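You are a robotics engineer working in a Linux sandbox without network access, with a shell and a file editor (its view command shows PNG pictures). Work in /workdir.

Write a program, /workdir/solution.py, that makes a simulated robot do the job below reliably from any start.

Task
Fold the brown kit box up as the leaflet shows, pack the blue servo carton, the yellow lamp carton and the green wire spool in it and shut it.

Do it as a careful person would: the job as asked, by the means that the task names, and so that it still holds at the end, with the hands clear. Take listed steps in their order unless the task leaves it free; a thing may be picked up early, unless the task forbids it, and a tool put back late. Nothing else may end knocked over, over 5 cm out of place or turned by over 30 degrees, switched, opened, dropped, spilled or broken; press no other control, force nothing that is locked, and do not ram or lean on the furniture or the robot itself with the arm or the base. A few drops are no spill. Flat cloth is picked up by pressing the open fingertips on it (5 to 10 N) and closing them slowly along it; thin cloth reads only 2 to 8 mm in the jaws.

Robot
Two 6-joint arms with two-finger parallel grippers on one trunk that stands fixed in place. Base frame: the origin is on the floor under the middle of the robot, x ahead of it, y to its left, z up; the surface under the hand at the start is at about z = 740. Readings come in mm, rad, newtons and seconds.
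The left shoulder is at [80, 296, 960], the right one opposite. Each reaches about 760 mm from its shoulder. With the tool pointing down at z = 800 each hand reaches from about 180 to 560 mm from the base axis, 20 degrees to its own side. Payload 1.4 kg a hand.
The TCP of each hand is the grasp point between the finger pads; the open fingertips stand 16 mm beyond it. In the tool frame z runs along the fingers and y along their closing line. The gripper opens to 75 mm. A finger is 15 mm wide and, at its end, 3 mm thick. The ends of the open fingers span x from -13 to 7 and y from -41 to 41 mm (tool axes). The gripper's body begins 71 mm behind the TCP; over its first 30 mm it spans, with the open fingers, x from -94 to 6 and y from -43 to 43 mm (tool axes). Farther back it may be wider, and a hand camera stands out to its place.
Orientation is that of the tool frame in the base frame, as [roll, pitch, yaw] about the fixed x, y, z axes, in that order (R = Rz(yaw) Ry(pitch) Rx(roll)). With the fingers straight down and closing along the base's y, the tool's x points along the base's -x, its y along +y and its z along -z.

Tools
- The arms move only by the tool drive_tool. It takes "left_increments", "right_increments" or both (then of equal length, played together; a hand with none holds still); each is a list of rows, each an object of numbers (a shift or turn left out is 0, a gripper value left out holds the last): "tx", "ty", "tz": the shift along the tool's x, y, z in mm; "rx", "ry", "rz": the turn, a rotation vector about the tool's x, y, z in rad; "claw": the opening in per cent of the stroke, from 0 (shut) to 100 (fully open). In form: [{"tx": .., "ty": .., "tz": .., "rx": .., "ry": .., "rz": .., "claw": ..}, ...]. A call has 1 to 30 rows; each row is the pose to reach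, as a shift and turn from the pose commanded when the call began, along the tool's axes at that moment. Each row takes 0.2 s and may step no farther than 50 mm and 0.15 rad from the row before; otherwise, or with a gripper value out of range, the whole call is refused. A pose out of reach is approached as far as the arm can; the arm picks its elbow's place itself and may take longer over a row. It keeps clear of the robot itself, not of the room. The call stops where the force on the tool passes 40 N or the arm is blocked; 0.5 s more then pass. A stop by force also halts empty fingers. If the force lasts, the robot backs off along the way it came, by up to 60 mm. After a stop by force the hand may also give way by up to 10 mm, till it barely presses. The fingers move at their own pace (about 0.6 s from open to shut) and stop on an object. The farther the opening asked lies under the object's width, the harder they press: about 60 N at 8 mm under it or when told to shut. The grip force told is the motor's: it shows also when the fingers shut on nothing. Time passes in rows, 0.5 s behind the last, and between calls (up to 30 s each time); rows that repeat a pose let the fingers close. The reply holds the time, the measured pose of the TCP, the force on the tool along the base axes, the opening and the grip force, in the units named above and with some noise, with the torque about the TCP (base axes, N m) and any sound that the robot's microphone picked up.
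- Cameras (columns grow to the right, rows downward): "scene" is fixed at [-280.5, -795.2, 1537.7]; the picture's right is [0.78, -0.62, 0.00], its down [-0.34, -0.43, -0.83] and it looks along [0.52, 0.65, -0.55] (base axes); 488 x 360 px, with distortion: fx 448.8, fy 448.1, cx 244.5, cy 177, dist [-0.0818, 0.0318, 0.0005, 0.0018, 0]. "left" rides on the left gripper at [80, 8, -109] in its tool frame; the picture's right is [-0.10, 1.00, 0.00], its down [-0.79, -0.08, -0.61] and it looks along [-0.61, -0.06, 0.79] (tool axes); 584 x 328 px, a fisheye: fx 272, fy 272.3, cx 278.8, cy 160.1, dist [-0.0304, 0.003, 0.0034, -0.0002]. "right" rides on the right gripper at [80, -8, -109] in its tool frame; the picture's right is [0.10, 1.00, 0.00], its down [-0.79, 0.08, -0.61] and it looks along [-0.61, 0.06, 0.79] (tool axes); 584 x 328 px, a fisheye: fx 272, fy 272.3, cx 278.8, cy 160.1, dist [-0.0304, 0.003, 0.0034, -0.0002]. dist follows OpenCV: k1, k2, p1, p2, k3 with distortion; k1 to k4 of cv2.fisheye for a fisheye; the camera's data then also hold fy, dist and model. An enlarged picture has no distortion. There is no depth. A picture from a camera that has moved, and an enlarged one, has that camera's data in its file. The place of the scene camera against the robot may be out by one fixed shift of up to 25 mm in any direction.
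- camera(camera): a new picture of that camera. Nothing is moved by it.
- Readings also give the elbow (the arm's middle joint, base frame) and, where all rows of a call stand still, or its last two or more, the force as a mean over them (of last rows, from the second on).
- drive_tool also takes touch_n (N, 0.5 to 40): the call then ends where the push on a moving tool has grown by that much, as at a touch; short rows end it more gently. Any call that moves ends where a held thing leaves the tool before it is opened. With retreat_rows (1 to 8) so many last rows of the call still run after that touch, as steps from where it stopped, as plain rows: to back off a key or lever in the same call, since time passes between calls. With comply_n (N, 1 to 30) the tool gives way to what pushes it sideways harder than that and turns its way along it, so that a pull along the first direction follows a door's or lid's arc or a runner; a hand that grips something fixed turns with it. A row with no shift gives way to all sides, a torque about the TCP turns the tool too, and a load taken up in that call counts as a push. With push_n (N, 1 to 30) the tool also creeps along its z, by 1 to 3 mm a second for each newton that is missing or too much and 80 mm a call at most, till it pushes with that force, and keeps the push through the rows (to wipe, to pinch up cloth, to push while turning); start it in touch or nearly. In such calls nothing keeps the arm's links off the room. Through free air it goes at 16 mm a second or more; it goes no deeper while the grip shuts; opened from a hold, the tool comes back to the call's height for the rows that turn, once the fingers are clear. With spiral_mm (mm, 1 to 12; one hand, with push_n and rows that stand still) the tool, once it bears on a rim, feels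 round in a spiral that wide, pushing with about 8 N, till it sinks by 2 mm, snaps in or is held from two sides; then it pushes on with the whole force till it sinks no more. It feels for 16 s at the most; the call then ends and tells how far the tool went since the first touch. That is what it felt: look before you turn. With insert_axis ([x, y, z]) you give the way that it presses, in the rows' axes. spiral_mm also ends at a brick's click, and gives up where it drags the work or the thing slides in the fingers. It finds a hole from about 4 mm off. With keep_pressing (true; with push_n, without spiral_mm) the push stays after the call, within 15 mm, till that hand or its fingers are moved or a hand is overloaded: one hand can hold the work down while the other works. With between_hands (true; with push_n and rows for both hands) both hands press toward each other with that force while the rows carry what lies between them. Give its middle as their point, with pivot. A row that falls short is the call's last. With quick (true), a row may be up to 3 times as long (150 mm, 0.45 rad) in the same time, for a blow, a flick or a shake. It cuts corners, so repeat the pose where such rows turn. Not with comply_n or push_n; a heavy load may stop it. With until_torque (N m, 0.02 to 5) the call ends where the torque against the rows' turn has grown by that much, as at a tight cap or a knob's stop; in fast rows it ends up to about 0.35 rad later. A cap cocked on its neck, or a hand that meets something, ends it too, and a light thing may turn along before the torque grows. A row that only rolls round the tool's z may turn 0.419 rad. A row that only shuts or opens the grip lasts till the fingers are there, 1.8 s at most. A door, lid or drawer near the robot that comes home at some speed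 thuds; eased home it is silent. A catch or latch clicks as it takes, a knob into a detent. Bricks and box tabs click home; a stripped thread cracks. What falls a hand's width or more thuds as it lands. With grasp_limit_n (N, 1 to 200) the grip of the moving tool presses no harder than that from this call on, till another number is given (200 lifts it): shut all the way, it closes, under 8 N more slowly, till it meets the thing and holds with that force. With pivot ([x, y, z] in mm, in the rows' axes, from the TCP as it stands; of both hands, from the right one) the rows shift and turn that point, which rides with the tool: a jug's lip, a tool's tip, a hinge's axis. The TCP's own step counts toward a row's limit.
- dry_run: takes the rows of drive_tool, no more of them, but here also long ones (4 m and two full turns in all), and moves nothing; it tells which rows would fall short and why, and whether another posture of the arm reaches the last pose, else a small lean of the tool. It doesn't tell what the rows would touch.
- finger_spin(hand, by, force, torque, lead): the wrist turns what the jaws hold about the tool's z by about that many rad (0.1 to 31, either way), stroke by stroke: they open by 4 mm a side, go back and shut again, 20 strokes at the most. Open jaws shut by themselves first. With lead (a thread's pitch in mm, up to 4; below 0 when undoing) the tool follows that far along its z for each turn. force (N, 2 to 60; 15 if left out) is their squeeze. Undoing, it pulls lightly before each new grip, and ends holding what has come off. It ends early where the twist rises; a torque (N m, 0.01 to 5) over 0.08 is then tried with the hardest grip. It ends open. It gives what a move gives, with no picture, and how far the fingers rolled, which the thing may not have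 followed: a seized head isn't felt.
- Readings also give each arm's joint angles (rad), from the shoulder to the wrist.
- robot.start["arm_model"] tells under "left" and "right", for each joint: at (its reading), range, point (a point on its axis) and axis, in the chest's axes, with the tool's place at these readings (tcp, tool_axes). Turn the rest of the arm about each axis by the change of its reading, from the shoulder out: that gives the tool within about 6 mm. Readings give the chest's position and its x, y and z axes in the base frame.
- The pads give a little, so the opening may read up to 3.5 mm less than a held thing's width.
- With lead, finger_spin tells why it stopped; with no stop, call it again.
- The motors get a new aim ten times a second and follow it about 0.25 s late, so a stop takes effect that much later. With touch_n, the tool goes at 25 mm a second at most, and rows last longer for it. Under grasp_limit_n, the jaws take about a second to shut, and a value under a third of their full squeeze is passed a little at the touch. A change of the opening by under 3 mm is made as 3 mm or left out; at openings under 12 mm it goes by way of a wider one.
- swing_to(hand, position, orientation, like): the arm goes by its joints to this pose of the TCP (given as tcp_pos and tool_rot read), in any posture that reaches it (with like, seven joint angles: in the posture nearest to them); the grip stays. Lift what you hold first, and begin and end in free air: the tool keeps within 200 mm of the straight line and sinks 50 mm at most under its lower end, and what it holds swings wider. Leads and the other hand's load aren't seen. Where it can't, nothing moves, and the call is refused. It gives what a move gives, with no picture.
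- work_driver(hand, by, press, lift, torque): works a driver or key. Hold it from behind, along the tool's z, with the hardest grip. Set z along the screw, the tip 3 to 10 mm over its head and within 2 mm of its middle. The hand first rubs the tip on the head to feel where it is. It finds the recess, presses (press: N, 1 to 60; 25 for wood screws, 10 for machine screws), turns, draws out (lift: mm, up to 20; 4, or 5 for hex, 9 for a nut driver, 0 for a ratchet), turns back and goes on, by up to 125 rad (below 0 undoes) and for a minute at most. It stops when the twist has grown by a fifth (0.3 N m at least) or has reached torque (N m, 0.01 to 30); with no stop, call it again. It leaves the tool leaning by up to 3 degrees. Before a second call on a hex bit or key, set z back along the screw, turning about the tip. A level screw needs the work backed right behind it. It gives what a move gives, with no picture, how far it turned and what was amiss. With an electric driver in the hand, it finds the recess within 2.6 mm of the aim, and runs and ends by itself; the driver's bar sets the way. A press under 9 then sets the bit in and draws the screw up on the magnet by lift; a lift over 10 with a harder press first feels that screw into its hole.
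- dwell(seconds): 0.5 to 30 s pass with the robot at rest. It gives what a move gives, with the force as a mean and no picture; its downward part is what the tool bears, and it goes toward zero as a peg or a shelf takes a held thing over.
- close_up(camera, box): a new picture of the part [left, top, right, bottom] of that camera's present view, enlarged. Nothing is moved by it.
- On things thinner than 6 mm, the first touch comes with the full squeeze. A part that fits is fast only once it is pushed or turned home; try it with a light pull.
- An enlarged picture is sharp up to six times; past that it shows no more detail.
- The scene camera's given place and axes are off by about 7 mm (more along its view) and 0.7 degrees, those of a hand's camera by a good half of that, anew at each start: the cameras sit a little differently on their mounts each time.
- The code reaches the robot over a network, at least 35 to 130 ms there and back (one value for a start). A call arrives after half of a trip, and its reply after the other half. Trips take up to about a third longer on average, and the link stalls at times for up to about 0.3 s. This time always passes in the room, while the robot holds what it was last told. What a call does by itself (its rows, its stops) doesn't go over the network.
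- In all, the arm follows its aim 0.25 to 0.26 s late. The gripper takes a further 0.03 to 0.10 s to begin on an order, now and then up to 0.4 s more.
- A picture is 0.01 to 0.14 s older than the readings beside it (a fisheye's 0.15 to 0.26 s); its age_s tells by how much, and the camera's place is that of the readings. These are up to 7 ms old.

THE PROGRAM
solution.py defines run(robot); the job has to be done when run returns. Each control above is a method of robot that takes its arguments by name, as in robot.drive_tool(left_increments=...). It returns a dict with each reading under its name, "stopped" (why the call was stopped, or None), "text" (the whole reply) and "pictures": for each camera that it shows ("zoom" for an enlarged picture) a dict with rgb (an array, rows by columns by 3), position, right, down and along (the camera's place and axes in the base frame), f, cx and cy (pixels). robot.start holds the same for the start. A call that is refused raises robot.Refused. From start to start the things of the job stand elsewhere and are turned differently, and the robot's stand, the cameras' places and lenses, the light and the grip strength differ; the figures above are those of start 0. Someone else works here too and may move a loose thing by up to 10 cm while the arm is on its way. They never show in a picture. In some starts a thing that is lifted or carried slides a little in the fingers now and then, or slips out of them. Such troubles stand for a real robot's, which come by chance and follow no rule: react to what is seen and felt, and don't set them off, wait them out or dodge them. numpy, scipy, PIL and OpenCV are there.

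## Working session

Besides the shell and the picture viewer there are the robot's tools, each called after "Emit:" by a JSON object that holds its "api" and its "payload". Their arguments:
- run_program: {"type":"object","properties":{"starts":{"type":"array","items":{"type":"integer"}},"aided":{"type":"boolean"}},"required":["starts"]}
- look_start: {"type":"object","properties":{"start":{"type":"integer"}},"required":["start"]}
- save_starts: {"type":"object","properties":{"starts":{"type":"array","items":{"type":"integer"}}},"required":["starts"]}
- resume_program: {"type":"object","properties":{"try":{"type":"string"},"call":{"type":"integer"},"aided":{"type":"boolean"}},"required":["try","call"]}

Start 0 reads:
clock: 0.0
left_tcp_pos: [318.5, 232.0, 952.2]
left_tool_rot: [-3.138, -0.005, 3.141]
left_force: [0.1, -0.1, -0.1]
left_torque: [0.01, -0.02, 0.01]
left_gripper_width: 75.0
left_gripper_force: 0.0
left_joint angles: [0.22, 0.154, 0.0, 1.77, 1.222, 1.566, 0.218]
left_elbow: [119.0, 287.0, 1220.9]
right_tcp_pos: [271.6, -34.2, 951.6]
right_tool_rot: [-3.14, 0.004, -3.14]
right_force: [-0.2, 0.5, -0.2]
right_torque: [0.02, 0.01, 0.0]
right_gripper_width: 75.0
right_gripper_force: 0.1
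right_joint angles: [0.808, 0.375, 0.0, 1.491, 1.276, 1.574, 0.805]
right_elbow: [141.1, -215.9, 1206.1]
chest position: [0.0, -0.0, 960.1]
chest axes: [[1.0, -0.0002, 0.0], [0.0002, 1.0, 0.0], [0.0, 0.0, 1.0]]
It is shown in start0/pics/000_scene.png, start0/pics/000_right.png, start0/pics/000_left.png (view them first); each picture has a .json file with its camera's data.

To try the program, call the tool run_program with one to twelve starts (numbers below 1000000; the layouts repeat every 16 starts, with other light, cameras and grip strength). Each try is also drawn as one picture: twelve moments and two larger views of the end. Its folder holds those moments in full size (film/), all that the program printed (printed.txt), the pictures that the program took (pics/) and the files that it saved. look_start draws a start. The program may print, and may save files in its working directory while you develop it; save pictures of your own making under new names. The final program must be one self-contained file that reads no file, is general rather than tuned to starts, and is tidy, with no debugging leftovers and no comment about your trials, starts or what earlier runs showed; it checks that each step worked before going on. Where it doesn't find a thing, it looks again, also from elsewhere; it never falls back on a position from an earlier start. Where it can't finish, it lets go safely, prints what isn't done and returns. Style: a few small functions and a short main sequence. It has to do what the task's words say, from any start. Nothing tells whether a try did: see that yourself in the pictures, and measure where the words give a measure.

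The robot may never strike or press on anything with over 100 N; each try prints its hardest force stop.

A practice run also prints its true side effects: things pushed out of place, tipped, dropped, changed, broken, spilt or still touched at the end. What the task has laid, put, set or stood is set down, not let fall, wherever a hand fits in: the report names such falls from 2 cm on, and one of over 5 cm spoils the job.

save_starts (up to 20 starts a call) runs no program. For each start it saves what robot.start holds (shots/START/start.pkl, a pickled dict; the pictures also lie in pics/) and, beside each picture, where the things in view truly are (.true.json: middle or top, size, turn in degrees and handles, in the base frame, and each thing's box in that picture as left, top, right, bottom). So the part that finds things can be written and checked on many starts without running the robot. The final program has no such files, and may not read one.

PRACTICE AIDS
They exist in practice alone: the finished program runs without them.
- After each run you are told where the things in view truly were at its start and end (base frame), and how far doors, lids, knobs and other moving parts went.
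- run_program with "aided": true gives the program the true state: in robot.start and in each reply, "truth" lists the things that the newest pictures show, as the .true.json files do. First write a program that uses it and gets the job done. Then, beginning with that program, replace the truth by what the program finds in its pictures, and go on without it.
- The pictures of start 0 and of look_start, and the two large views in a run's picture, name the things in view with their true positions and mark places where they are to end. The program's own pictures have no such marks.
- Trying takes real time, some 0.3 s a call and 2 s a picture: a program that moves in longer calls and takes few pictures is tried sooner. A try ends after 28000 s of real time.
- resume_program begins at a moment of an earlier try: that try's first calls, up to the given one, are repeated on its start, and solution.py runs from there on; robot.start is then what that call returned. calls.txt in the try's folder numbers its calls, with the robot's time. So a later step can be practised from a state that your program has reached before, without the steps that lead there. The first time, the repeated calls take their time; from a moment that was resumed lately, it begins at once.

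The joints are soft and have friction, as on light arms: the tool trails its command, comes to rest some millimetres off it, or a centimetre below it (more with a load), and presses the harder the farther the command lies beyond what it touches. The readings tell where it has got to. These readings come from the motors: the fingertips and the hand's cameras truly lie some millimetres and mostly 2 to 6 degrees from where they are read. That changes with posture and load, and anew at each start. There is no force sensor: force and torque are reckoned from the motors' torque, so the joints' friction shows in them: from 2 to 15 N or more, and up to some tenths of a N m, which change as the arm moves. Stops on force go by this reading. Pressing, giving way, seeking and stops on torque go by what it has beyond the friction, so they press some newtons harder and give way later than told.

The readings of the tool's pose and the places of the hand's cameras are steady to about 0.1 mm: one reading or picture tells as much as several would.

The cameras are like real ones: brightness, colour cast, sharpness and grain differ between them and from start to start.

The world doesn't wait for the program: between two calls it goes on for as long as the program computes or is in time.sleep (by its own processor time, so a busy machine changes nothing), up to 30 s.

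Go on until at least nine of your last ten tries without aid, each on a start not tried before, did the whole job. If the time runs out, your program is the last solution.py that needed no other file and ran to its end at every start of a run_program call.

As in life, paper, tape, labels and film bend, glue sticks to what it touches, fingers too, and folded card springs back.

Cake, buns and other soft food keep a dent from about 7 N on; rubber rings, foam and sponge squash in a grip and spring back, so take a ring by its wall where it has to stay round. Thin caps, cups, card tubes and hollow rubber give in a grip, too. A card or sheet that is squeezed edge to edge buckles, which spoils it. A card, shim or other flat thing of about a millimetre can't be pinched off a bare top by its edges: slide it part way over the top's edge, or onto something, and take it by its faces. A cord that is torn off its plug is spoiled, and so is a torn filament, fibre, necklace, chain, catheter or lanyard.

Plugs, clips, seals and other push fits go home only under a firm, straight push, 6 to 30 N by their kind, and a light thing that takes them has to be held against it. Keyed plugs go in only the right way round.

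```bash
cd /workdir; ls -laR . | head -50; cat start0/pics/*.json; nproc; free -g; python3 -V; python3 -c "import cv2, numpy, scipy; print(cv2.__version__, numpy.__version__, scipy.__version__)"
```

```text
.:
total 16
drwxr-xr-x  4 agent agent 4096 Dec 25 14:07 .
drwxr-xr-x 22 root  root  4096 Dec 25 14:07 ..
drwxr-xr-x  2 agent agent 4096 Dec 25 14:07 pics
drwxr-xr-x  3 agent agent 4096 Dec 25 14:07 start0

./pics:
total 8
drwxr-xr-x 2 agent agent 4096 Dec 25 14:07 .
drwxr-xr-x 4 agent agent 4096 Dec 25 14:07 ..

./start0:
total 12
drwxr-xr-x 3 agent agent 4096 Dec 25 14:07 .
drwxr-xr-x 4 agent agent 4096 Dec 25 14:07 ..
drwxr-xr-x 2 agent agent 4096 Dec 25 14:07 pics

./start0/pics:
total 780
drwxr-xr-x 2 agent agent   4096 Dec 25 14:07 .
drwxr-xr-x 3 agent agent   4096 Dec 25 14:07 ..
-rw-r--r-- 1 agent agent    274 Jan  1  1970 000_left.json
-rw-r--r-- 1 agent agent 263390 Jan  1  1970 000_left.png
-rw-r--r-- 1 agent agent    272 Jan  1  1970 000_right.json
-rw-r--r-- 1 agent agent 271509 Jan  1  1970 000_right.png
-rw-r--r-- 1 agent agent    276 Jan  1  1970 000_scene.json
-rw-r--r-- 1 agent agent 234821 Jan  1  1970 000_scene.png
{"position": [239.5, 240.0, 1062.1], "right": [0.0965, 0.9953, -0.0051], "down": [0.7904, -0.0736, 0.6081], "along": [0.6049, -0.0627, -0.7938], "f": 272.0, "cx": 278.8, "cy": 160.1, "fy": 272.3, "dist": [-0.0304, 0.003, 0.0034, -0.0002], "model": "fisheye", "age_s": 0.197}{"position": [191.5, -42.7, 1061.3], "right": [-0.1013, 0.9949, -0.004], "down": [0.7845, 0.0823, 0.6146], "along": [0.6117, 0.0591, -0.7888], "f": 272.0, "cx": 278.8, "cy": 160.1, "fy": 272.3, "dist": [-0.0304, 0.003, 0.0034, -0.0002], "model": "fisheye", "age_s": 0.196}{"position": [-280.5, -795.2, 1537.7], "right": [0.7814, -0.6241, 0.0], "down": [-0.3436, -0.4303,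 -0.8347], "along": [0.5209, 0.6522, -0.5506], "f": 448.8, "cx": 244.5, "cy": 177.0, "fy": 448.1, "dist": [-0.0818, 0.0318, 0.0005, 0.0018, 0], "model": "radial", "age_s": 0.073}2
               total        used        free      shared  buff/cache   available
Mem:               3           0           3           0           0           3
Swap:              0           0           0
Python 3.13.15
4.12.0 2.3.5 1.16.1
```

View /workdir/start0/pics/000_scene.png

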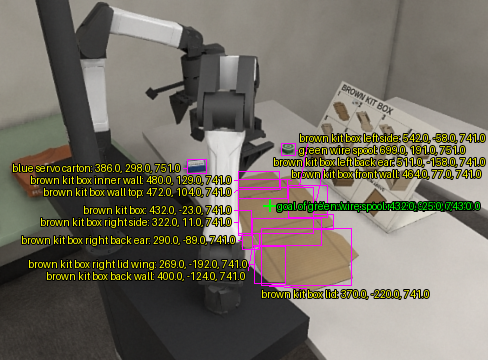

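View /workdir/start0/pics/000_right.png

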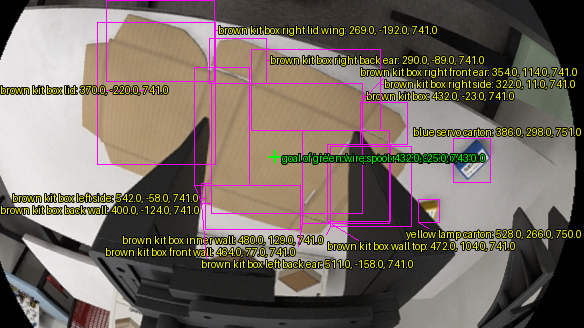

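View /workdir/start0/pics/000_left.png

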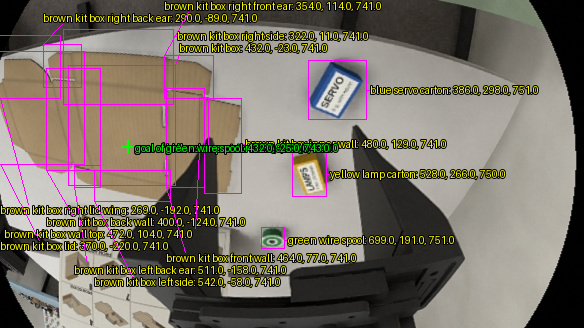

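Emit:
{"api": "save_starts", "payload": {"starts": [0,1,2,3,4,5,6,7,8,9,10,11,12,13,14,15]}}

```text
shots/0: start.pkl, pics/000_scene.true.json, pics/000_right.true.json, pics/000_left.true.json
shots/1: start.pkl, pics/000_scene.true.json, pics/000_right.true.json, pics/000_left.true.json
shots/2: start.pkl, pics/000_scene.true.json, pics/000_right.true.json, pics/000_left.true.json
shots/3: start.pkl, pics/000_scene.true.json, pics/000_right.true.json, pics/000_left.true.json
shots/4: start.pkl, pics/000_scene.true.json, pics/000_right.true.json, pics/000_left.true.json
shots/5: start.pkl, pics/000_scene.true.json, pics/000_right.true.json, pics/000_left.true.json
shots/6: start.pkl, pics/000_scene.true.json, pics/000_right.true.json, pics/000_left.true.json
shots/7: start.pkl, pics/000_scene.true.json, pics/000_right.true.json, pics/000_left.true.json
shots/8: start.pkl, pics/000_scene.true.json, pics/000_right.true.json, pics/000_left.true.json
shots/9: start.pkl, pics/000_scene.true.json, pics/000_right.true.json, pics/000_left.true.json
shots/10: start.pkl, pics/000_scene.true.json, pics/000_right.true.json, pics/000_left.true.json
shots/11: start.pkl, pics/000_scene.true.json, pics/000_right.true.json, pics/000_left.true.json
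shots/12: start.pkl, pics/000_scene.true.json, pics/000_right.true.json, pics/000_left.true.json
shots/13: start.pkl, pics/000_scene.true.json, pics/000_right.true.json, pics/000_left.true.json
shots/14: start.pkl, pics/000_scene.true.json, pics/000_right.true.json, pics/000_left.true.json
shots/15: start.pkl, pics/000_scene.true.json, pics/000_right.true.json, pics/000_left.true.json
```

```bash
cd /workdir; ls -R shots/0; python3 -c "
import pickle, pprint, numpy as np
s=pickle.load(open('shots/0/start.pkl','rb'))
for k,v in s.items():
    if k=='pictures':
        for c,p in v.items():
            print(c,{a:(b.shape if a=='rgb' else b) for a,b in p.items()})
    else: print(k, ':', v)
"; cat shots/0/pics/000_scene.true.json; echo; cat shots/0/pics/000_left.true.json
```

```text
shots/0:
pics
start.pkl

shots/0/pics:
000_left.json
000_left.png
000_left.true.json
000_right.json
000_right.png
000_right.true.json
000_scene.json
000_scene.png
000_scene.true.json
stopped : None
text : clock: 0.0
left_tcp_pos: [318.5, 232.0, 952.2]
left_tool_rot: [-3.138, -0.005, 3.141]
left_force: [0.1, -0.1, -0.1]
left_torque: [0.01, -0.02, 0.01]
left_gripper_width: 75.0
left_gripper_force: 0.0
left_joint angles: [0.22, 0.154, 0.0, 1.77, 1.222, 1.566, 0.218]
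left_elbow: [119.0, 287.0, 1220.9]
right_tcp_pos: [271.6, -34.2, 951.6]
right_tool_rot: [-3.14, 0.004, -3.14]
right_force: [-0.2, 0.5, -0.2]
right_torque: [0.02, 0.01, 0.0]
right_gripper_width: 75.0
right_gripper_force: 0.1
right_joint angles: [0.808, 0.375, 0.0, 1.491, 1.276, 1.574, 0.805]
right_elbow: [141.1, -215.9, 1206.1]
chest position: [0.0, -0.0, 960.1]
chest axes: [[1.0, -0.0002, 0.0], [0.0002, 1.0, 0.0], [0.0, 0.0, 1.0]]
clock : 0.0
left_tcp_pos : [318.5, 232.0, 952.2]
left_tool_rot : [-3.138, -0.005, 3.141]
left_force : [0.1, -0.1, -0.1]
left_torque : [0.01, -0.02, 0.01]
left_gripper_width : 75.0
left_gripper_force : 0.0
left_joint angles : [0.22, 0.154, 0.0, 1.77, 1.222, 1.566, 0.218]
left_elbow : [119.0, 287.0, 1220.9]
right_tcp_pos : [271.6, -34.2, 951.6]
right_tool_rot : [-3.14, 0.004, -3.14]
right_force : [-0.2, 0.5, -0.2]
right_torque : [0.02, 0.01, 0.0]
right_gripper_width : 75.0
right_gripper_force : 0.1
right_joint angles : [0.808, 0.375, 0.0, 1.491, 1.276, 1.574, 0.805]
right_elbow : [141.1, -215.9, 1206.1]
chest position : [0.0, -0.0, 960.1]
chest axes : [[1.0, -0.0002, 0.0], [0.0002, 1.0, 0.0], [0.0, 0.0, 1.0]]
scene {'position': array([-280.5, -795.2, 1537.7]), 'right': array([ 0.7814, -0.6241,  0.    ]), 'down': array([-0.3436, -0.4303, -0.8347]), 'along': array([ 0.5209,  0.6522, -0.5506]), 'f': 448.8, 'cx': 244.5, 'cy': 177.0, 'fy': 448.1, 'dist': array([-0.0818,  0.0318,  0.0005,  0.0018,  0.    ]), 'model': 'radial', 'age_s': 0.073, 'rgb': (360, 488, 3)}
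right {'position': array([ 191.5,  -42.7, 1061.3]), 'right': array([-0.1013,  0.9949, -0.004 ]), 'down': array([0.7845, 0.0823, 0.6146]), 'along': array([ 0.6117,  0.0591, -0.7888]), 'f': 272.0, 'cx': 278.8, 'cy': 160.1, 'fy': 272.3, 'dist': array([-0.0304,  0.003 ,  0.0034, -0.0002]), 'model': 'fisheye', 'age_s': 0.196, 'rgb': (328, 584, 3)}
left {'position': array([ 239.5,  240. , 1062.1]), 'right': array([ 0.0965,  0.9953, -0.0051]), 'down': array([ 0.7904, -0.0736,  0.6081]), 'along': array([ 0.6049, -0.0627, -0.7938]), 'f': 272.0, 'cx': 278.8, 'cy': 160.1, 'fy': 272.3, 'dist': array([-0.0304,  0.003 ,  0.0034, -0.0002]), 'model': 'fisheye', 'age_s': 0.197, 'rgb': (328, 584, 3)}
arm_model : {'left': {'at': [0.21904, 0.15376, 0.0, 1.77011, 1.22225, 1.56626, 0.21886], 'range': [[-2.58309, 3.01942], [-1.53589, 2.05949], [0.0, 0.0], [0.03491, 3.05433], [-1.53589, 1.53589], [0.03491, 3.10669], [-2.05949, 2.05949]], 'point': [[60.0, 300.0, -40.9], [79.5, 295.6, 0.0], [79.5, 295.6, 0.0], [119.0, 286.8, 260.9], [363.6, 232.4, 232.5], [401.9, 223.9, 158.3], [363.1, 232.4, 123.2]], 'axis': [[0.0, 0.0, -1.0], [0.2173, 0.9761, 0.0], [0.0, 0.0, 0.0], [0.2173, 0.9761, 0.0], [0.2173, 0.9761, 0.0], [0.9761, -0.2173, -0.0045], [0.0054, 0.0035, 1.0]], 'slides': [False, False, False, False, False, False, False], 'tcp': [318.4, 231.9, -7.6], 'tool_axes': [[-1.0, 0.0002, 0.0054], [0.0002, 1.0, -0.0035], [-0.0054, -0.0035, -1.0]]}, 'right': {'at': [0.80721, 0.37577, 0.0, 1.48964, 1.27566, 1.57499, 0.8046], 'range': [[-2.58309, 3.01942], [-1.53589, 2.05949], [0.0, 0.0], [0.03491, 3.05433], [-1.53589, 1.53589], [0.03491, 3.10669], [-2.05949, 2.05949]], 'point': [[60.0, -300.0, -40.9], [73.8, -285.5, 0.0], [73.8, -285.5, 0.0], [140.8, -215.5, 245.6], [315.0, -33.6, 231.8], [342.3, -5.0, 157.8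], [315.1, -33.7, 122.5]], 'axis': [[0.0, 0.0, 1.0], [-0.7224, 0.6915, 0.0], [0.0, 0.0, 0.0], [-0.7224, 0.6915, 0.0], [-0.7224, 0.6915, 0.0], [-0.6915, -0.7224, -0.0004], [0.0033, -0.0026, -1.0]], 'slides': [False, False, False, False, False, False, False], 'tcp': [271.5, -34.1, -8.6], 'tool_axes': [[-1.0, -0.0026, -0.0033], [-0.0026, 1.0, -0.0026], [0.0033, -0.0026, -1.0]]}}
{"time_s": 0.0, "things": [{"name": "brown kit box", "centre": [432.0, -23.0, 741.0], "size": [183.0, 163.0, 3.0], "yaw": 163.0, "tilt": 0, "foot_top_z": [740.0, 743.0], "box": [238, 187, 313, 233]}, {"name": "blue servo carton", "centre": [386.0, 298.0, 751.0], "size": [60.0, 42.0, 22.0], "yaw": 152.0, "tilt": 0, "foot_top_z": [740.0, 762.0], "box": [187, 159, 206, 173]}, {"name": "brown kit box inside", "top": [432.0, -25.0, 743.0], "size": [156.0, 126.0], "yaw": 163.0}, {"name": "yellow lamp carton", "centre": [528.0, 266.0, 750.0], "size": [70.0, 36.0, 20.0], "yaw": -165.0, "tilt": 0, "foot_top_z": [740.0, 760.0]}, {"name": "green wire spool", "centre": [699.0, 191.0, 751.0], "size": [46.0, 45.0, 22.0], "yaw": -28.0, "tilt": 0, "foot_top_z": [740.0, 762.0], "box": [281, 143, 295, 155]}, {"name": "brown kit box right back ear", "centre": [290.0, -89.0, 741.0], "handles": [[288.0, -110.0, 741.0]], "moves": "turns", "axis": [-0.95, 0.3, 0.0], "pivot": [298.0, -63.0, 741.0], "now": 0.0, "shut_open": [90.0, 0.0], "box": [242, 233, 259, 249]}, {"name": "brown kit box right side", "centre": [322.0, 11.0, 741.0], "moves": "turns", "axis": [0.3, 0.95, 0.0], "pivot": [345.0, 4.0, 741.0], "now": 0.0, "shut_open": [90.0, 0.0], "box": [238, 210, 251, 235]}, {"name": "brown kit box right front ear", "centre": [354.0, 114.0, 741.0], "handles": [[365.0, 134.0, 741.0]], "moves": "turns", "axis": [0.95, -0.3, 0.0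], "pivot": [344.0, 86.0, 741.0], "now": -0.0, "shut_open": [90.0, 0.0]}, {"name": "brown kit box right lid wing", "centre": [269.0, -192.0, 741.0], "handles": [[253.0, -198.0, 741.0]], "moves": "turns", "axis": [0.3, 0.95, 0.0], "pivot": [287.0, -194.0, 741.0], "now": 0.0, "shut_open": [90.0, 0.0], "box": [254, 246, 285, 283]}, {"name": "brown kit box back wall", "centre": [400.0, -124.0, 741.0], "moves": "turns", "axis": [-0.95, 0.3, 0.0], "pivot": [408.0, -101.0, 741.0], "now": -0.0, "shut_open": [90.0, 0.0], "box": [252, 218, 321, 245]}, {"name": "brown kit box inner wall", "centre": [480.0, 129.0, 741.0], "handles": [[485.0, 144.0, 741.0]], "moves": "turns", "axis": [0.95, -0.3, 0.0], "pivot": [473.0, 107.0, 741.0], "now": 0.0, "shut_open": [90.0, 0.0], "box": [238, 171, 279, 187]}, {"name": "brown kit box wall top", "centre": [472.0, 104.0, 741.0], "moves": "turns", "axis": [0.95, -0.3, 0.0], "pivot": [471.0, 100.0, 741.0], "now": -0.0, "shut_open": [90.0, 0.0], "box": [238, 179, 280, 189]}, {"name": "brown kit box lid", "centre": [370.0, -220.0, 741.0], "moves": "turns", "axis": [-0.95, 0.3, 0.0], "pivot": [393.0, -147.0, 741.0], "now": 0.0, "shut_open": [90.0, 0.0], "box": [261, 228, 351, 285]}, {"name": "brown kit box front wall", "centre": [464.0, 77.0, 741.0], "moves": "turns", "axis": [0.95, -0.3, 0.0], "pivot": [456.0, 54.0, 741.0], "now": -0.0, "shut_open": [90.0, 0.0], "box": [238, 179, 287, 198]}, {"name": "brown kit box left back ear", "centre": [511.0, -158.0, 741.0], "handles": [[495.0, -175.0, 741.0]], "moves": "turns", "axis": [-0.95, 0.3, 0.0], "pivot": [520.0, -133.0, 741.0], "now": 0.0, "shut_open": [90.0, 0.0], "box": [313, 214, 333, 229]}, {"name": "brown kit box left side", "centre": [542.0, -58.0, 741.0], "moves": "turns", "axis": [-0.3, -0.95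, 0.0], "pivot": [519.0, -51.0, 741.0], "now": 0.0, "shut_open": [90.0, 0.0], "box": [288, 185, 327, 217]}]}
{"time_s": 0.0, "things": [{"name": "brown kit box", "centre": [432.0, -23.0, 741.0], "size": [183.0, 163.0, 3.0], "yaw": 163.0, "tilt": 0, "foot_top_z": [740.0, 743.0], "box": [68, 65, 175, 185]}, {"name": "blue servo carton", "centre": [386.0, 298.0, 751.0], "size": [60.0, 42.0, 22.0], "yaw": 152.0, "tilt": 0, "foot_top_z": [740.0, 762.0], "box": [308, 60, 366, 119]}, {"name": "brown kit box inside", "top": [432.0, -25.0, 743.0], "size": [156.0, 126.0], "yaw": 163.0}, {"name": "yellow lamp carton", "centre": [528.0, 266.0, 750.0], "size": [70.0, 36.0, 20.0], "yaw": -165.0, "tilt": 0, "foot_top_z": [740.0, 760.0], "box": [292, 151, 326, 196]}, {"name": "green wire spool", "centre": [699.0, 191.0, 751.0], "size": [46.0, 45.0, 22.0], "yaw": -28.0, "tilt": 0, "foot_top_z": [740.0, 762.0], "box": [261, 227, 284, 248]}, {"name": "brown kit box right back ear", "centre": [290.0, -89.0, 741.0], "handles": [[288.0, -110.0, 741.0]], "moves": "turns", "axis": [-0.95, 0.3, 0.0], "pivot": [298.0, -63.0, 741.0], "now": 0.0, "shut_open": [90.0, 0.0], "box": [43, 44, 81, 87]}, {"name": "brown kit box right side", "centre": [322.0, 11.0, 741.0], "moves": "turns", "axis": [0.3, 0.95, 0.0], "pivot": [345.0, 4.0, 741.0], "now": 0.0, "shut_open": [90.0, 0.0], "box": [63, 29, 173, 104]}, {"name": "brown kit box right front ear", "centre": [354.0, 114.0, 741.0], "handles": [[365.0, 134.0, 741.0]], "moves": "turns", "axis": [0.95, -0.3, 0.0], "pivot": [344.0, 86.0, 741.0], "now": -0.0, "shut_open": [90.0, 0.0], "box": [164, 55, 213, 98]}, {"name": "brown kit box right lid wing", "centre": [269.0, -192.0, 741.0], "handles": [[253.0, -198.0, 741.0]], "moves": "turns", "axis": [0.3, 0.95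, 0.0], "pivot": [287.0, -194.0, 741.0], "now": 0.0, "shut_open": [90.0, 0.0], "box": [-3, 35, 60, 98]}, {"name": "brown kit box back wall", "centre": [400.0, -124.0, 741.0], "moves": "turns", "axis": [-0.95, 0.3, 0.0], "pivot": [408.0, -101.0, 741.0], "now": -0.0, "shut_open": [90.0, 0.0], "box": [46, 68, 100, 170]}, {"name": "brown kit box inner wall", "centre": [480.0, 129.0, 741.0], "handles": [[485.0, 144.0, 741.0]], "moves": "turns", "axis": [0.95, -0.3, 0.0], "pivot": [473.0, 107.0, 741.0], "now": 0.0, "shut_open": [90.0, 0.0], "box": [204, 98, 241, 193]}, {"name": "brown kit box wall top", "centre": [472.0, 104.0, 741.0], "moves": "turns", "axis": [0.95, -0.3, 0.0], "pivot": [471.0, 100.0, 741.0], "now": -0.0, "shut_open": [90.0, 0.0], "box": [199, 97, 208, 150]}, {"name": "brown kit box lid", "centre": [370.0, -220.0, 741.0], "moves": "turns", "axis": [-0.95, 0.3, 0.0], "pivot": [393.0, -147.0, 741.0], "now": 0.0, "shut_open": [90.0, 0.0], "box": [-5, 51, 84, 164]}, {"name": "brown kit box front wall", "centre": [464.0, 77.0, 741.0], "moves": "turns", "axis": [0.95, -0.3, 0.0], "pivot": [456.0, 54.0, 741.0], "now": -0.0, "shut_open": [90.0, 0.0], "box": [166, 88, 204, 187]}, {"name": "brown kit box left back ear", "centre": [511.0, -158.0, 741.0], "handles": [[495.0, -175.0, 741.0]], "moves": "turns", "axis": [-0.95, 0.3, 0.0], "pivot": [520.0, -133.0, 741.0], "now": 0.0, "shut_open": [90.0, 0.0], "box": [74, 165, 100, 187]}, {"name": "brown kit box left side", "centre": [542.0, -58.0, 741.0], "moves": "turns", "axis": [-0.3, -0.95, 0.0], "pivot": [519.0, -51.0, 741.0], "now": 0.0, "shut_open": [90.0, 0.0], "box": [94, 170, 170, 201]}]}
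```

```bash
cd /workdir; mkdir -p v; python3 -c "
from PIL import Image
for cam in ['scene','left','right']:
  ims=[Image.open(f'shots/{i}/pics/000_{cam}.png') for i in range(16)]
  w,h=ims[0].size
  M=Image.new('RGB',(w*4,h*4))
  for i,im in enumerate(ims): M.paste(im,((i%4)*w,(i//4)*h))
  M.save(f'v/all_{cam}.png')
"
```

```text
(no output)
```

View /workdir/v/all_scene.png

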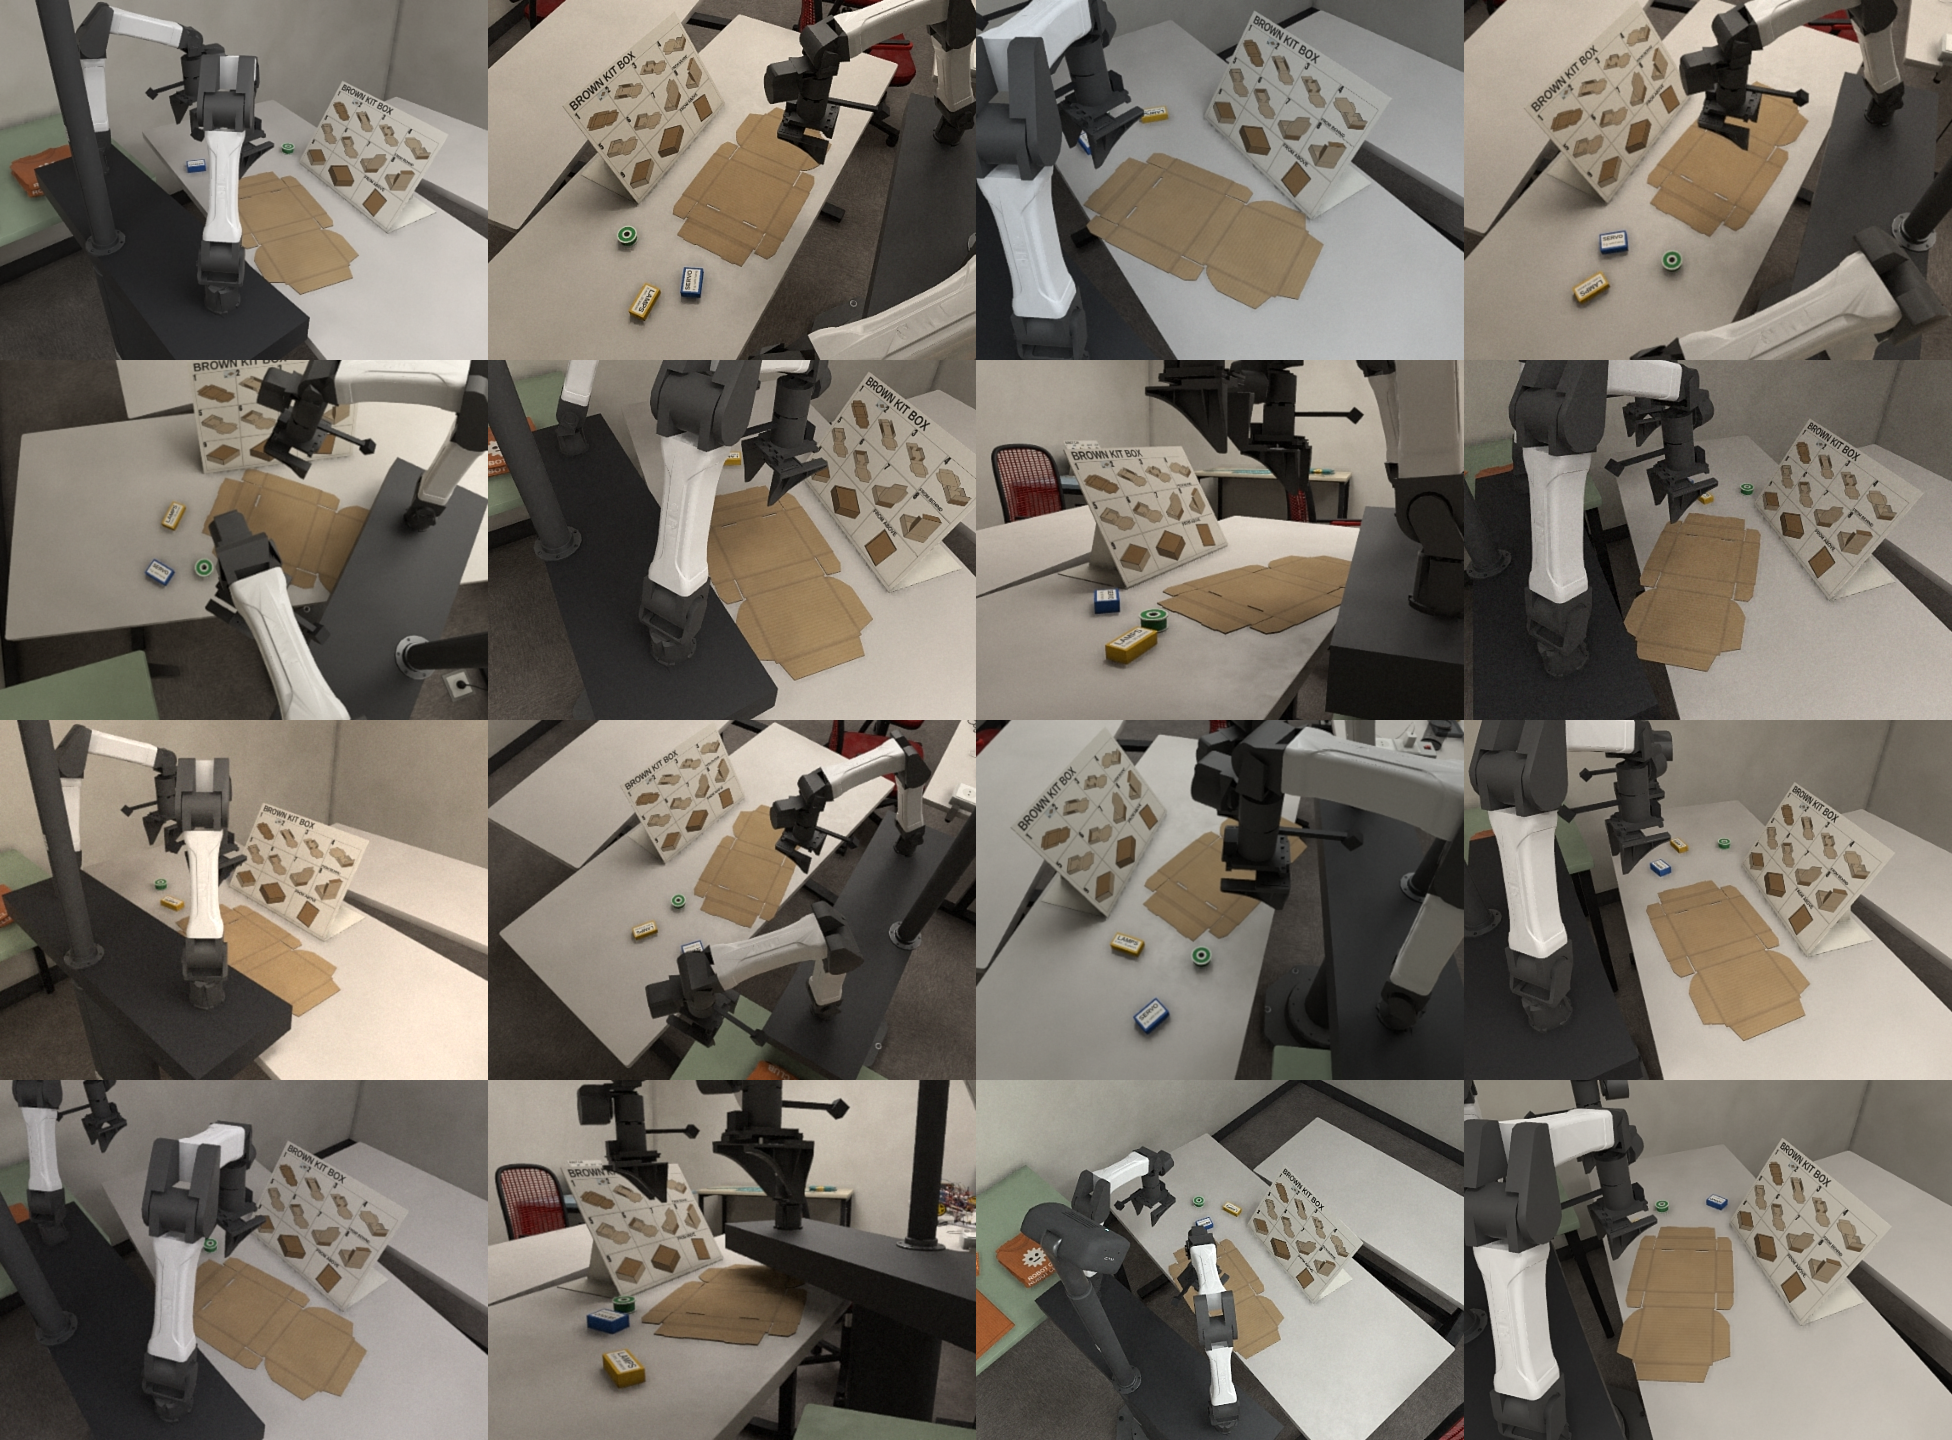

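```bash
cd /workdir; python3 -c "
import json, pickle
for i in range(16):
    T={}
    for c in ['scene','left','right']:
        for t in json.load(open(f'shots/{i}/pics/000_{c}.true.json'))['things']: T[t['name']]=t
    s=pickle.load(open(f'shots/{i}/start.pkl','rb'))
    print(i, s['left_tcp_pos'], s['left_tool_rot'], s['right_tcp_pos'], s['right_tool_rot'], s['chest position'])
    for n,t in T.items():
        if 'moves' not in t: print('    ',n,t.get('centre',t.get('top')),t['size'],t['yaw'])
    print('    ', [n[14:] for n,t in T.items() if 'moves' in t])
"
cat > solution.py <<'EOF'
from PIL import Image
def run(robot):
    r = robot.close_up(camera="scene", box=[70,5,240,205])
    print(r['text'])
    for k,p in r['pictures'].items(): print(k, {a:(b.shape if a=='rgb' else b) for a,b in p.items()})
    robot.close_up(camera="scene", box=[70,60,160,160])
    robot.close_up(camera="scene", box=[130,5,220,105])
    robot.close_up(camera="scene", box=[110,110,200,205])
    robot.close_up(camera="scene", box=[150,60,240,160])
    robot.close_up(camera="scene", box=[180,110,340,270])
    print([a for a in dir(robot) if not a.startswith('_')])
EOF
```

```text
0 [318.5, 232.0, 952.2] [-3.138, -0.005, 3.141] [271.6, -34.2, 951.6] [-3.14, 0.004, -3.14] [0.0, -0.0, 960.1]
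     brown kit box [432.0, -23.0, 741.0] [183.0, 163.0, 3.0] 163.0
     blue servo carton [386.0, 298.0, 751.0] [60.0, 42.0, 22.0] 152.0
     brown kit box inside [432.0, -25.0, 743.0] [156.0, 126.0] 163.0
     yellow lamp carton [528.0, 266.0, 750.0] [70.0, 36.0, 20.0] -165.0
     green wire spool [699.0, 191.0, 751.0] [46.0, 45.0, 22.0] -28.0
     ['right back ear', 'right side', 'right front ear', 'right lid wing', 'back wall', 'inner wall', 'wall top', 'lid', 'front wall', 'left back ear', 'left side']
1 [231.4, 495.3, 1006.1] [3.123, -0.002, -3.138] [325.5, -76.6, 950.4] [-3.138, 0.002, -3.138] [0.0, -0.1, 959.8]
     brown kit box [490.0, -44.0, 741.0] [183.0, 163.0, 3.0] 172.0
     blue servo carton [516.0, 226.0, 751.0] [60.0, 42.0, 22.0] -73.0
     brown kit box inside [489.0, -46.0, 743.0] [156.0, 126.0] 172.0
     yellow lamp carton [592.0, 302.0, 750.0] [70.0, 36.0, 20.0] 87.0
     green wire spool [703.0, 174.0, 751.0] [46.0, 45.0, 22.0] 74.0
     folded orange t-shirt [38.0, 580.0, 750.0] [215.0, 244.0, 21.0] -1.0
     ['right back ear', 'right side', 'right lid wing', 'back wall', 'right front ear', 'lid', 'front wall', 'wall top', 'inner wall']
2 [353.1, 230.9, 992.8] [3.137, -0.002, 3.14] [266.5, -61.8, 992.3] [3.141, 0.004, -3.138] [0.0, -0.0, 960.0]
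     brown kit box [414.0, -106.0, 741.0] [183.0, 163.0, 3.0] -162.0
     blue servo carton [397.0, 198.0, 751.0] [60.0, 42.0, 22.0] -97.0
     brown kit box inside [414.0, -108.0, 743.0] [156.0, 126.0] -162.0
     yellow lamp carton [583.0, 174.0, 750.0] [70.0, 36.0, 20.0] 151.0
     green wire spool [484.0, 276.0, 751.0] [46.0, 45.0, 22.0] 77.0
     ['right front ear', 'right side', 'front wall', 'wall top', 'inner wall', 'right back ear', 'back wall', 'left front ear', 'left side', 'right lid wing', 'left back ear']
3 [244.3, 483.3, 992.3] [3.126, 0.0, -3.135] [326.0, -74.5, 950.1] [-3.136, 0.0, -3.141] [0.1, 0.2, 960.0]
     brown kit box [404.0, -113.0, 741.0] [183.0, 163.0, 3.0] 167.0
     blue servo carton [562.0, 172.0, 751.0] [60.0, 42.0, 22.0] -151.0
     brown kit box inside [404.0, -115.0, 743.0] [156.0, 126.0] 167.0
     yellow lamp carton [562.0, 286.0, 750.0] [70.0, 36.0, 20.0] 54.0
     green wire spool [420.0, 173.0, 751.0] [46.0, 45.0, 22.0] -69.0
     ['right side', 'right front ear', 'front wall', 'right back ear', 'wall top', 'back wall', 'inner wall', 'left side', 'left front ear', 'right lid wing', 'left back ear']
4 [264.1, 73.9, 981.1] [3.14, 0.003, 3.141] [338.6, -261.6, 951.3] [3.14, -0.017, -3.141] [0.0, 0.0, 959.9]
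     brown kit box [353.0, -169.0, 741.0] [183.0, 163.0, 3.0] 99.0
     blue servo carton [555.0, 88.0, 751.0] [60.0, 42.0, 22.0] 178.0
     brown kit box inside [351.0, -170.0, 743.0] [156.0, 126.0] 99.0
     yellow lamp carton [606.0, -60.0, 750.0] [70.0, 36.0, 20.0] -84.0
     green wire spool [462.0, 25.0, 751.0] [46.0, 45.0, 22.0] 73.0
     box leaflet [492.0, -411.0, 873.0] [420.0, 193.0, 265.0] -143.0
     ['left side', 'left back ear', 'back wall', 'left front ear', 'front wall', 'wall top', 'left lid wing', 'right side', 'right back ear', 'lid']
5 [360.5, 162.0, 950.4] [-3.129, 0.002, -3.142] [311.1, -123.0, 951.1] [3.131, 0.007, 3.142] [-0.0, -0.1, 959.9]
     brown kit box [356.0, -89.0, 741.0] [183.0, 163.0, 3.0] 171.0
     blue servo carton [328.0, 202.0, 751.0] [60.0, 42.0, 22.0] 138.0
     brown kit box inside [355.0, -91.0, 743.0] [156.0, 126.0] 171.0
     yellow lamp carton [437.0, 217.0, 750.0] [70.0, 36.0, 20.0] 152.0
     green wire spool [551.0, 123.0, 751.0] [46.0, 45.0, 22.0] -78.0
     ['back wall', 'right side', 'right back ear', 'inner wall', 'wall top', 'front wall', 'left side', 'left back ear', 'lid', 'right front ear', 'right lid wing']
6 [316.7, 235.0, 1025.1] [-3.138, -0.002, 3.142] [272.7, -14.4, 950.0] [-3.136, 0.0, -3.138] [-0.1, -0.2, 959.9]
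     brown kit box [330.0, 0.0, 741.0] [183.0, 163.0, 3.0] 154.0
     blue servo carton [562.0, 170.0, 751.0] [60.0, 42.0, 22.0] 124.0
     brown kit box inside [329.0, -1.0, 743.0] [156.0, 126.0] 154.0
     yellow lamp carton [436.0, 298.0, 750.0] [70.0, 36.0, 20.0] -97.0
     green wire spool [446.0, 217.0, 751.0] [46.0, 45.0, 22.0] -89.0
     ['right side', 'back wall', 'right back ear', 'front wall', 'right front ear', 'left side', 'lid', 'wall top', 'left back ear', 'right lid wing', 'inner wall']
7 [374.6, 280.8, 950.8] [3.136, 0.0, -3.142] [316.3, -105.0, 950.6] [3.14, -0.004, -3.14] [0.0, -0.1, 960.1]
     brown kit box [428.0, -64.0, 741.0] [183.0, 163.0, 3.0] 141.0
     blue servo carton [525.0, 281.0, 751.0] [60.0, 42.0, 22.0] -162.0
     brown kit box inside [426.0, -66.0, 743.0] [156.0, 126.0] 141.0
     yellow lamp carton [551.0, 189.0, 750.0] [70.0, 36.0, 20.0] -81.0
     green wire spool [699.0, 155.0, 751.0] [46.0, 45.0, 22.0] -24.0
     ['right back ear', 'back wall', 'right side', 'right lid wing', 'lid', 'left back ear', 'right front ear', 'left lid wing', 'left side', 'lid flap', 'front wall']
8 [328.3, 217.7, 951.7] [-3.136, -0.005, -3.141] [267.6, -54.5, 951.6] [-3.138, 0.0, -3.138] [-0.2, -0.1, 960.0]
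     brown kit box [351.0, -79.0, 741.0] [183.0, 163.0, 3.0] 173.0
     blue servo carton [587.0, 241.0, 751.0] [60.0, 42.0, 22.0] -69.0
     brown kit box inside [351.0, -81.0, 743.0] [156.0, 126.0] 173.0
     yellow lamp carton [341.0, 196.0, 750.0] [70.0, 36.0, 20.0] 100.0
     green wire spool [387.0, 321.0, 751.0] [46.0, 45.0, 22.0] 171.0
     ['right side', 'right front ear', 'right back ear', 'front wall', 'inner wall', 'wall top', 'back wall', 'left side', 'left front ear', 'right lid wing', 'left back ear']
9 [220.7, 507.9, 998.0] [3.126, -0.002, -3.14] [269.7, -35.2, 950.2] [3.141, -0.003, -3.138] [-0.1, 0.1, 960.2]
     brown kit box [470.0, -26.0, 741.0] [183.0, 163.0, 3.0] -171.0
     blue servo carton [461.0, 300.0, 751.0] [60.0, 42.0, 22.0] 50.0
     brown kit box inside [470.0, -27.0, 743.0] [156.0, 126.0] -171.0
     yellow lamp carton [625.0, 320.0, 750.0] [70.0, 36.0, 20.0] 55.0
     green wire spool [596.0, 184.0, 751.0] [46.0, 45.0, 22.0] -4.0
     folded orange t-shirt [38.0, 580.0, 750.0] [215.0, 244.0, 21.0] -1.0
     ['right side', 'right front ear', 'right back ear', 'front wall', 'wall top', 'back wall', 'inner wall', 'right lid wing', 'lid']
10 [289.9, 164.7, 1020.3] [-3.138, -0.005, 3.14] [322.9, -86.7, 950.3] [-3.136, 0.002, -3.138] [-0.3, -0.0, 960.1]
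     brown kit box [427.0, -77.0, 741.0] [183.0, 163.0, 3.0] 147.0
     blue servo carton [511.0, 313.0, 751.0] [60.0, 42.0, 22.0] -129.0
     brown kit box inside [426.0, -79.0, 743.0] [156.0, 126.0] 147.0
     yellow lamp carton [604.0, 153.0, 750.0] [70.0, 36.0, 20.0] 167.0
     green wire spool [429.0, 167.0, 751.0] [46.0, 45.0, 22.0] 92.0
     ['right back ear', 'right side', 'back wall', 'right lid wing', 'lid', 'right front ear', 'front wall', 'left back ear', 'left side', 'wall top', 'left lid wing']
11 [348.4, 184.8, 950.7] [-3.136, -0.002, -3.142] [263.8, -67.6, 972.3] [3.138, -0.004, -3.138] [-0.1, 0.1, 960.0]
     brown kit box [454.0, -115.0, 741.0] [183.0, 163.0, 3.0] 175.0
     blue servo carton [437.0, 182.0, 751.0] [60.0, 42.0, 22.0] 101.0
     brown kit box inside [454.0, -117.0, 743.0] [156.0, 126.0] 175.0
     yellow lamp carton [548.0, 289.0, 750.0] [70.0, 36.0, 20.0] 94.0
     green wire spool [694.0, 224.0, 751.0] [46.0, 45.0, 22.0] 87.0
     ['right side', 'right front ear', 'inner wall', 'right back ear', 'wall top', 'front wall', 'back wall', 'right lid wing', 'left front ear', 'lid', 'left side']
12 [311.1, 545.6, 952.6] [3.127, 0.003, -3.14] [323.9, -77.4, 951.3] [3.136, -0.003, -3.14] [-0.1, -0.1, 960.1]
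     brown kit box [358.0, -133.0, 741.0] [183.0, 163.0, 3.0] -166.0
     blue servo carton [625.0, 207.0, 751.0] [60.0, 42.0, 22.0] -106.0
     brown kit box inside [358.0, -135.0, 743.0] [156.0, 126.0] -166.0
     yellow lamp carton [576.0, 294.0, 750.0] [70.0, 36.0, 20.0] -143.0
     green wire spool [429.0, 101.0, 751.0] [46.0, 45.0, 22.0] -101.0
     ['front wall', 'wall top', 'inner wall', 'right front ear', 'right side', 'left front ear', 'left side', 'back wall', 'right back ear', 'left back ear', 'lid']
13 [271.6, 12.6, 979.6] [-3.135, -0.004, 3.139] [377.9, -296.4, 950.2] [3.137, 0.0, -3.14] [0.2, 0.1, 960.2]
     brown kit box [274.0, -165.0, 741.0] [183.0, 163.0, 3.0] 140.0
     blue servo carton [517.0, -147.0, 751.0] [60.0, 42.0, 22.0] -57.0
     brown kit box inside [273.0, -166.0, 743.0] [156.0, 126.0] 140.0
     yellow lamp carton [533.0, 35.0, 750.0] [70.0, 36.0, 20.0] 95.0
     green wire spool [473.0, -219.0, 751.0] [46.0, 45.0, 22.0] -54.0
     box leaflet [350.0, -481.0, 873.0] [420.0, 193.0, 265.0] -144.0
     ['left side', 'left back ear', 'right front ear', 'left front ear', 'wall top', 'front wall', 'inner wall', 'right side', 'back wall', 'left lid wing']
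14 [371.0, 355.5, 951.8] [3.136, 0.002, 3.133] [270.7, -9.5, 950.3] [-3.119, -0.01, -3.14] [0.1, -0.1, 960.1]
     brown kit box [446.0, 89.0, 741.0] [183.0, 163.0, 3.0] 163.0
     blue servo carton [598.0, 291.0, 751.0] [60.0, 42.0, 22.0] 156.0
     brown kit box inside [445.0, 87.0, 743.0] [156.0, 126.0] 163.0
     yellow lamp carton [733.0, 261.0, 750.0] [70.0, 36.0, 20.0] 98.0
     green wire spool [669.0, 389.0, 751.0] [46.0, 45.0, 22.0] 15.0
     ['right back ear', 'right lid wing', 'right front ear', 'right side', 'back wall', 'lid', 'inner wall', 'wall top', 'front wall', 'lid flap', 'left lid wing']
15 [303.7, 253.3, 1005.2] [3.14, 0.002, 3.14] [272.3, -6.7, 950.2] [3.14, -0.005, -3.138] [0.0, -0.1, 959.9]
     brown kit box [453.0, 22.0, 741.0] [183.0, 163.0, 3.0] 148.0
     blue servo carton [695.0, 236.0, 751.0] [60.0, 42.0, 22.0] 115.0
     brown kit box inside [452.0, 21.0, 743.0] [156.0, 126.0] 148.0
     yellow lamp carton [394.0, 254.0, 750.0] [70.0, 36.0, 20.0] -171.0
     green wire spool [523.0, 308.0, 751.0] [46.0, 45.0, 22.0] -109.0
     ['right back ear', 'right lid wing', 'right side', 'back wall', 'lid', 'right front ear', 'lid flap', 'left back ear', 'left lid wing', 'front wall', 'left side']
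```

Emit:
{"api": "run_program", "payload": {"starts": [1], "aided": true}}

```text
start 1: the program ran to its end; ended at 1 s after 6 calls; force stops 0; side effects: none; picture: runs/002_start1/film.png
truly, at the start (base frame, mm): brown kit box middle [490.0, -44.0, 741.0], turned 172.0 degrees; blue servo carton middle [516.0, 226.0, 751.0], turned -73.0 degrees; brown kit box inside top [489.0, -46.0, 743.0], turned 172.0 degrees; yellow lamp carton middle [592.0, 302.0, 750.0], turned 87.0 degrees; green wire spool middle [703.0, 174.0, 751.0], turned 74.0 degrees; brown kit box right back ear middle [360.0, -132.0, 741.0], turned to 0.0 degrees (shut 90.0, open 0.0); brown kit box right side middle [375.0, -27.0, 741.0], turned to 0.0 degrees (shut 90.0, open 0.0); brown kit box right lid wing middle [355.0, -236.0, 741.0], turned to 0.0 degrees (shut 90.0, open 0.0); brown kit box back wall middle [474.0, -149.0, 741.0], turned to -0.0 degrees (shut 90.0, open 0.0); brown kit box right front ear middle [391.0, 79.0, 741.0], turned to -0.0 degrees (shut 90.0, open 0.0); brown kit box lid middle [460.0, -248.0, 741.0], turned to 0.0 degrees (shut 90.0, open 0.0); brown kit box front wall middle [505.0, 60.0, 741.0], turned to -0.0 degrees (shut 90.0, open 0.0); folded orange t-shirt middle [41.0, 588.0, 771.0], turned 1.0 degrees; brown kit box wall top middle [509.0, 88.0, 741.0], turned to -0.0 degrees (shut 90.0, open 0.0); folded orange t-shirt middle [38.0, 580.0, 750.0], turned -1.0 degrees; brown kit box inner wall middle [513.0, 114.0, 741.0], turned to 0.0 degrees (shut 90.0, open 0.0)
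truly, at the end (base frame, mm): brown kit box middle [490.0, -44.0, 741.0], turned 172.0 degrees; blue servo carton middle [516.0, 226.0, 751.0], turned -73.0 degrees; brown kit box inside top [489.0, -46.0, 743.0], turned 172.0 degrees; yellow lamp carton middle [592.0, 302.0, 750.0], turned 87.0 degrees; green wire spool middle [703.0, 174.0, 751.0], turned 74.0 degrees; brown kit box right back ear middle [360.0, -132.0, 741.0], turned to 0.0 degrees (shut 90.0, open 0.0); brown kit box right side middle [375.0, -27.0, 741.0], turned to 0.0 degrees (shut 90.0, open 0.0); brown kit box right lid wing middle [355.0, -236.0, 741.0], turned to 0.0 degrees (shut 90.0, open 0.0); brown kit box back wall middle [474.0, -149.0, 741.0], turned to -0.0 degrees (shut 90.0, open 0.0); brown kit box right front ear middle [391.0, 79.0, 741.0], turned to -0.0 degrees (shut 90.0, open 0.0); brown kit box lid middle [460.0, -248.0, 741.0], turned to 0.0 degrees (shut 90.0, open 0.0); brown kit box front wall middle [505.0, 60.0, 741.0], turned to -0.0 degrees (shut 90.0, open 0.0); folded orange t-shirt middle [41.0, 588.0, 771.0], turned 1.0 degrees; brown kit box wall top middle [509.0, 88.0, 741.0], turned to -0.0 degrees (shut 90.0, open 0.0); folded orange t-shirt middle [38.0, 580.0, 750.0], turned -1.0 degrees; brown kit box inner wall middle [513.0, 114.0, 741.0], turned to 0.0 degrees (shut 90.0, open 0.0)
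truly, parts that move: brown kit box right back ear turns from 90 (shut) to 0 (open) degrees: 0 at the start, 0 to 0 on the way, 0 at the end; brown kit box right side turns from 90 (shut) to 0 (open) degrees: 0 at the start, 0 to 0 on the way, 0 at the end; brown kit box right lid wing turns from 90 (shut) to 0 (open) degrees: 0 at the start, 0 to 0 on the way, 0 at the end; brown kit box back wall turns from 90 (shut) to 0 (open) degrees: -0 at the start, -0 to -0 on the way, -0 at the end; brown kit box right front ear turns from 90 (shut) to 0 (open) degrees: -0 at the start, -0 to -0 on the way, -0 at the end; brown kit box lid turns from 90 (shut) to 0 (open) degrees: 0 at the start, 0 to 0 on the way, 0 at the end; brown kit box front wall turns from 90 (shut) to 0 (open) degrees: -0 at the start, -0 to -0 on the way, -0 at the end; brown kit box wall top turns from 90 (shut) to 0 (open) degrees: -0 at the start, -0 to -0 on the way, -0 at the end
1.75 times; it has an f, cx and cy of its own
zoom {'position': array([ 281.1,  587.6, 1655.7]), 'right': array([-0.933 , -0.3599,  0.    ]), 'down': array([-0.2865,  0.7427, -0.6053]), 'along': array([ 0.2178, -0.5647, -0.796 ]), 'f': 787.1, 'cx': 404.9, 'cy': 309.6, 'age_s': 0.103, 'rgb': (360, 488, 3)}
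['Refused', 'start']
```

```bash
cd /workdir; ls -R runs | head -50; cat runs/002_start1/calls.txt; python3 -c "
from PIL import Image
import glob
fs=sorted(glob.glob('runs/002_start1/pics/*zoom*.png'))
ims=[Image.open(f) for f in fs]
w,h=ims[0].size
M=Image.new('RGB',(w*3,h*2))
for i,im in enumerate(ims): M.paste(im,((i%3)*w,(i//3)*h))
M.save('v/a.png')
"
```

```text
runs:
002_start1

runs/002_start1:
calls.txt
film
film.png
pics
printed.txt
solution.py

runs/002_start1/film:
00_0s.png
01_0s.png
02_0s.png
03_0s.png
04_0s.png
05_0s.png
06_1s.png
07_1s.png
08_1s.png
09_1s.png
10_1s.png
11_1s.png

runs/002_start1/pics:
000_left.json
000_left.png
000_right.json
000_right.png
000_scene.json
000_scene.png
001_zoom.json
001_zoom.png
002_zoom.json
002_zoom.png
003_zoom.json
003_zoom.png
004_zoom.json
004_zoom.png
005_zoom.json
005_zoom.png
006_zoom.json
006_zoom.png
1 0.1 s close_up
2 0.2 s close_up
3 0.3 s close_up
4 0.3 s close_up
5 0.4 s close_up
6 0.5 s close_up
```

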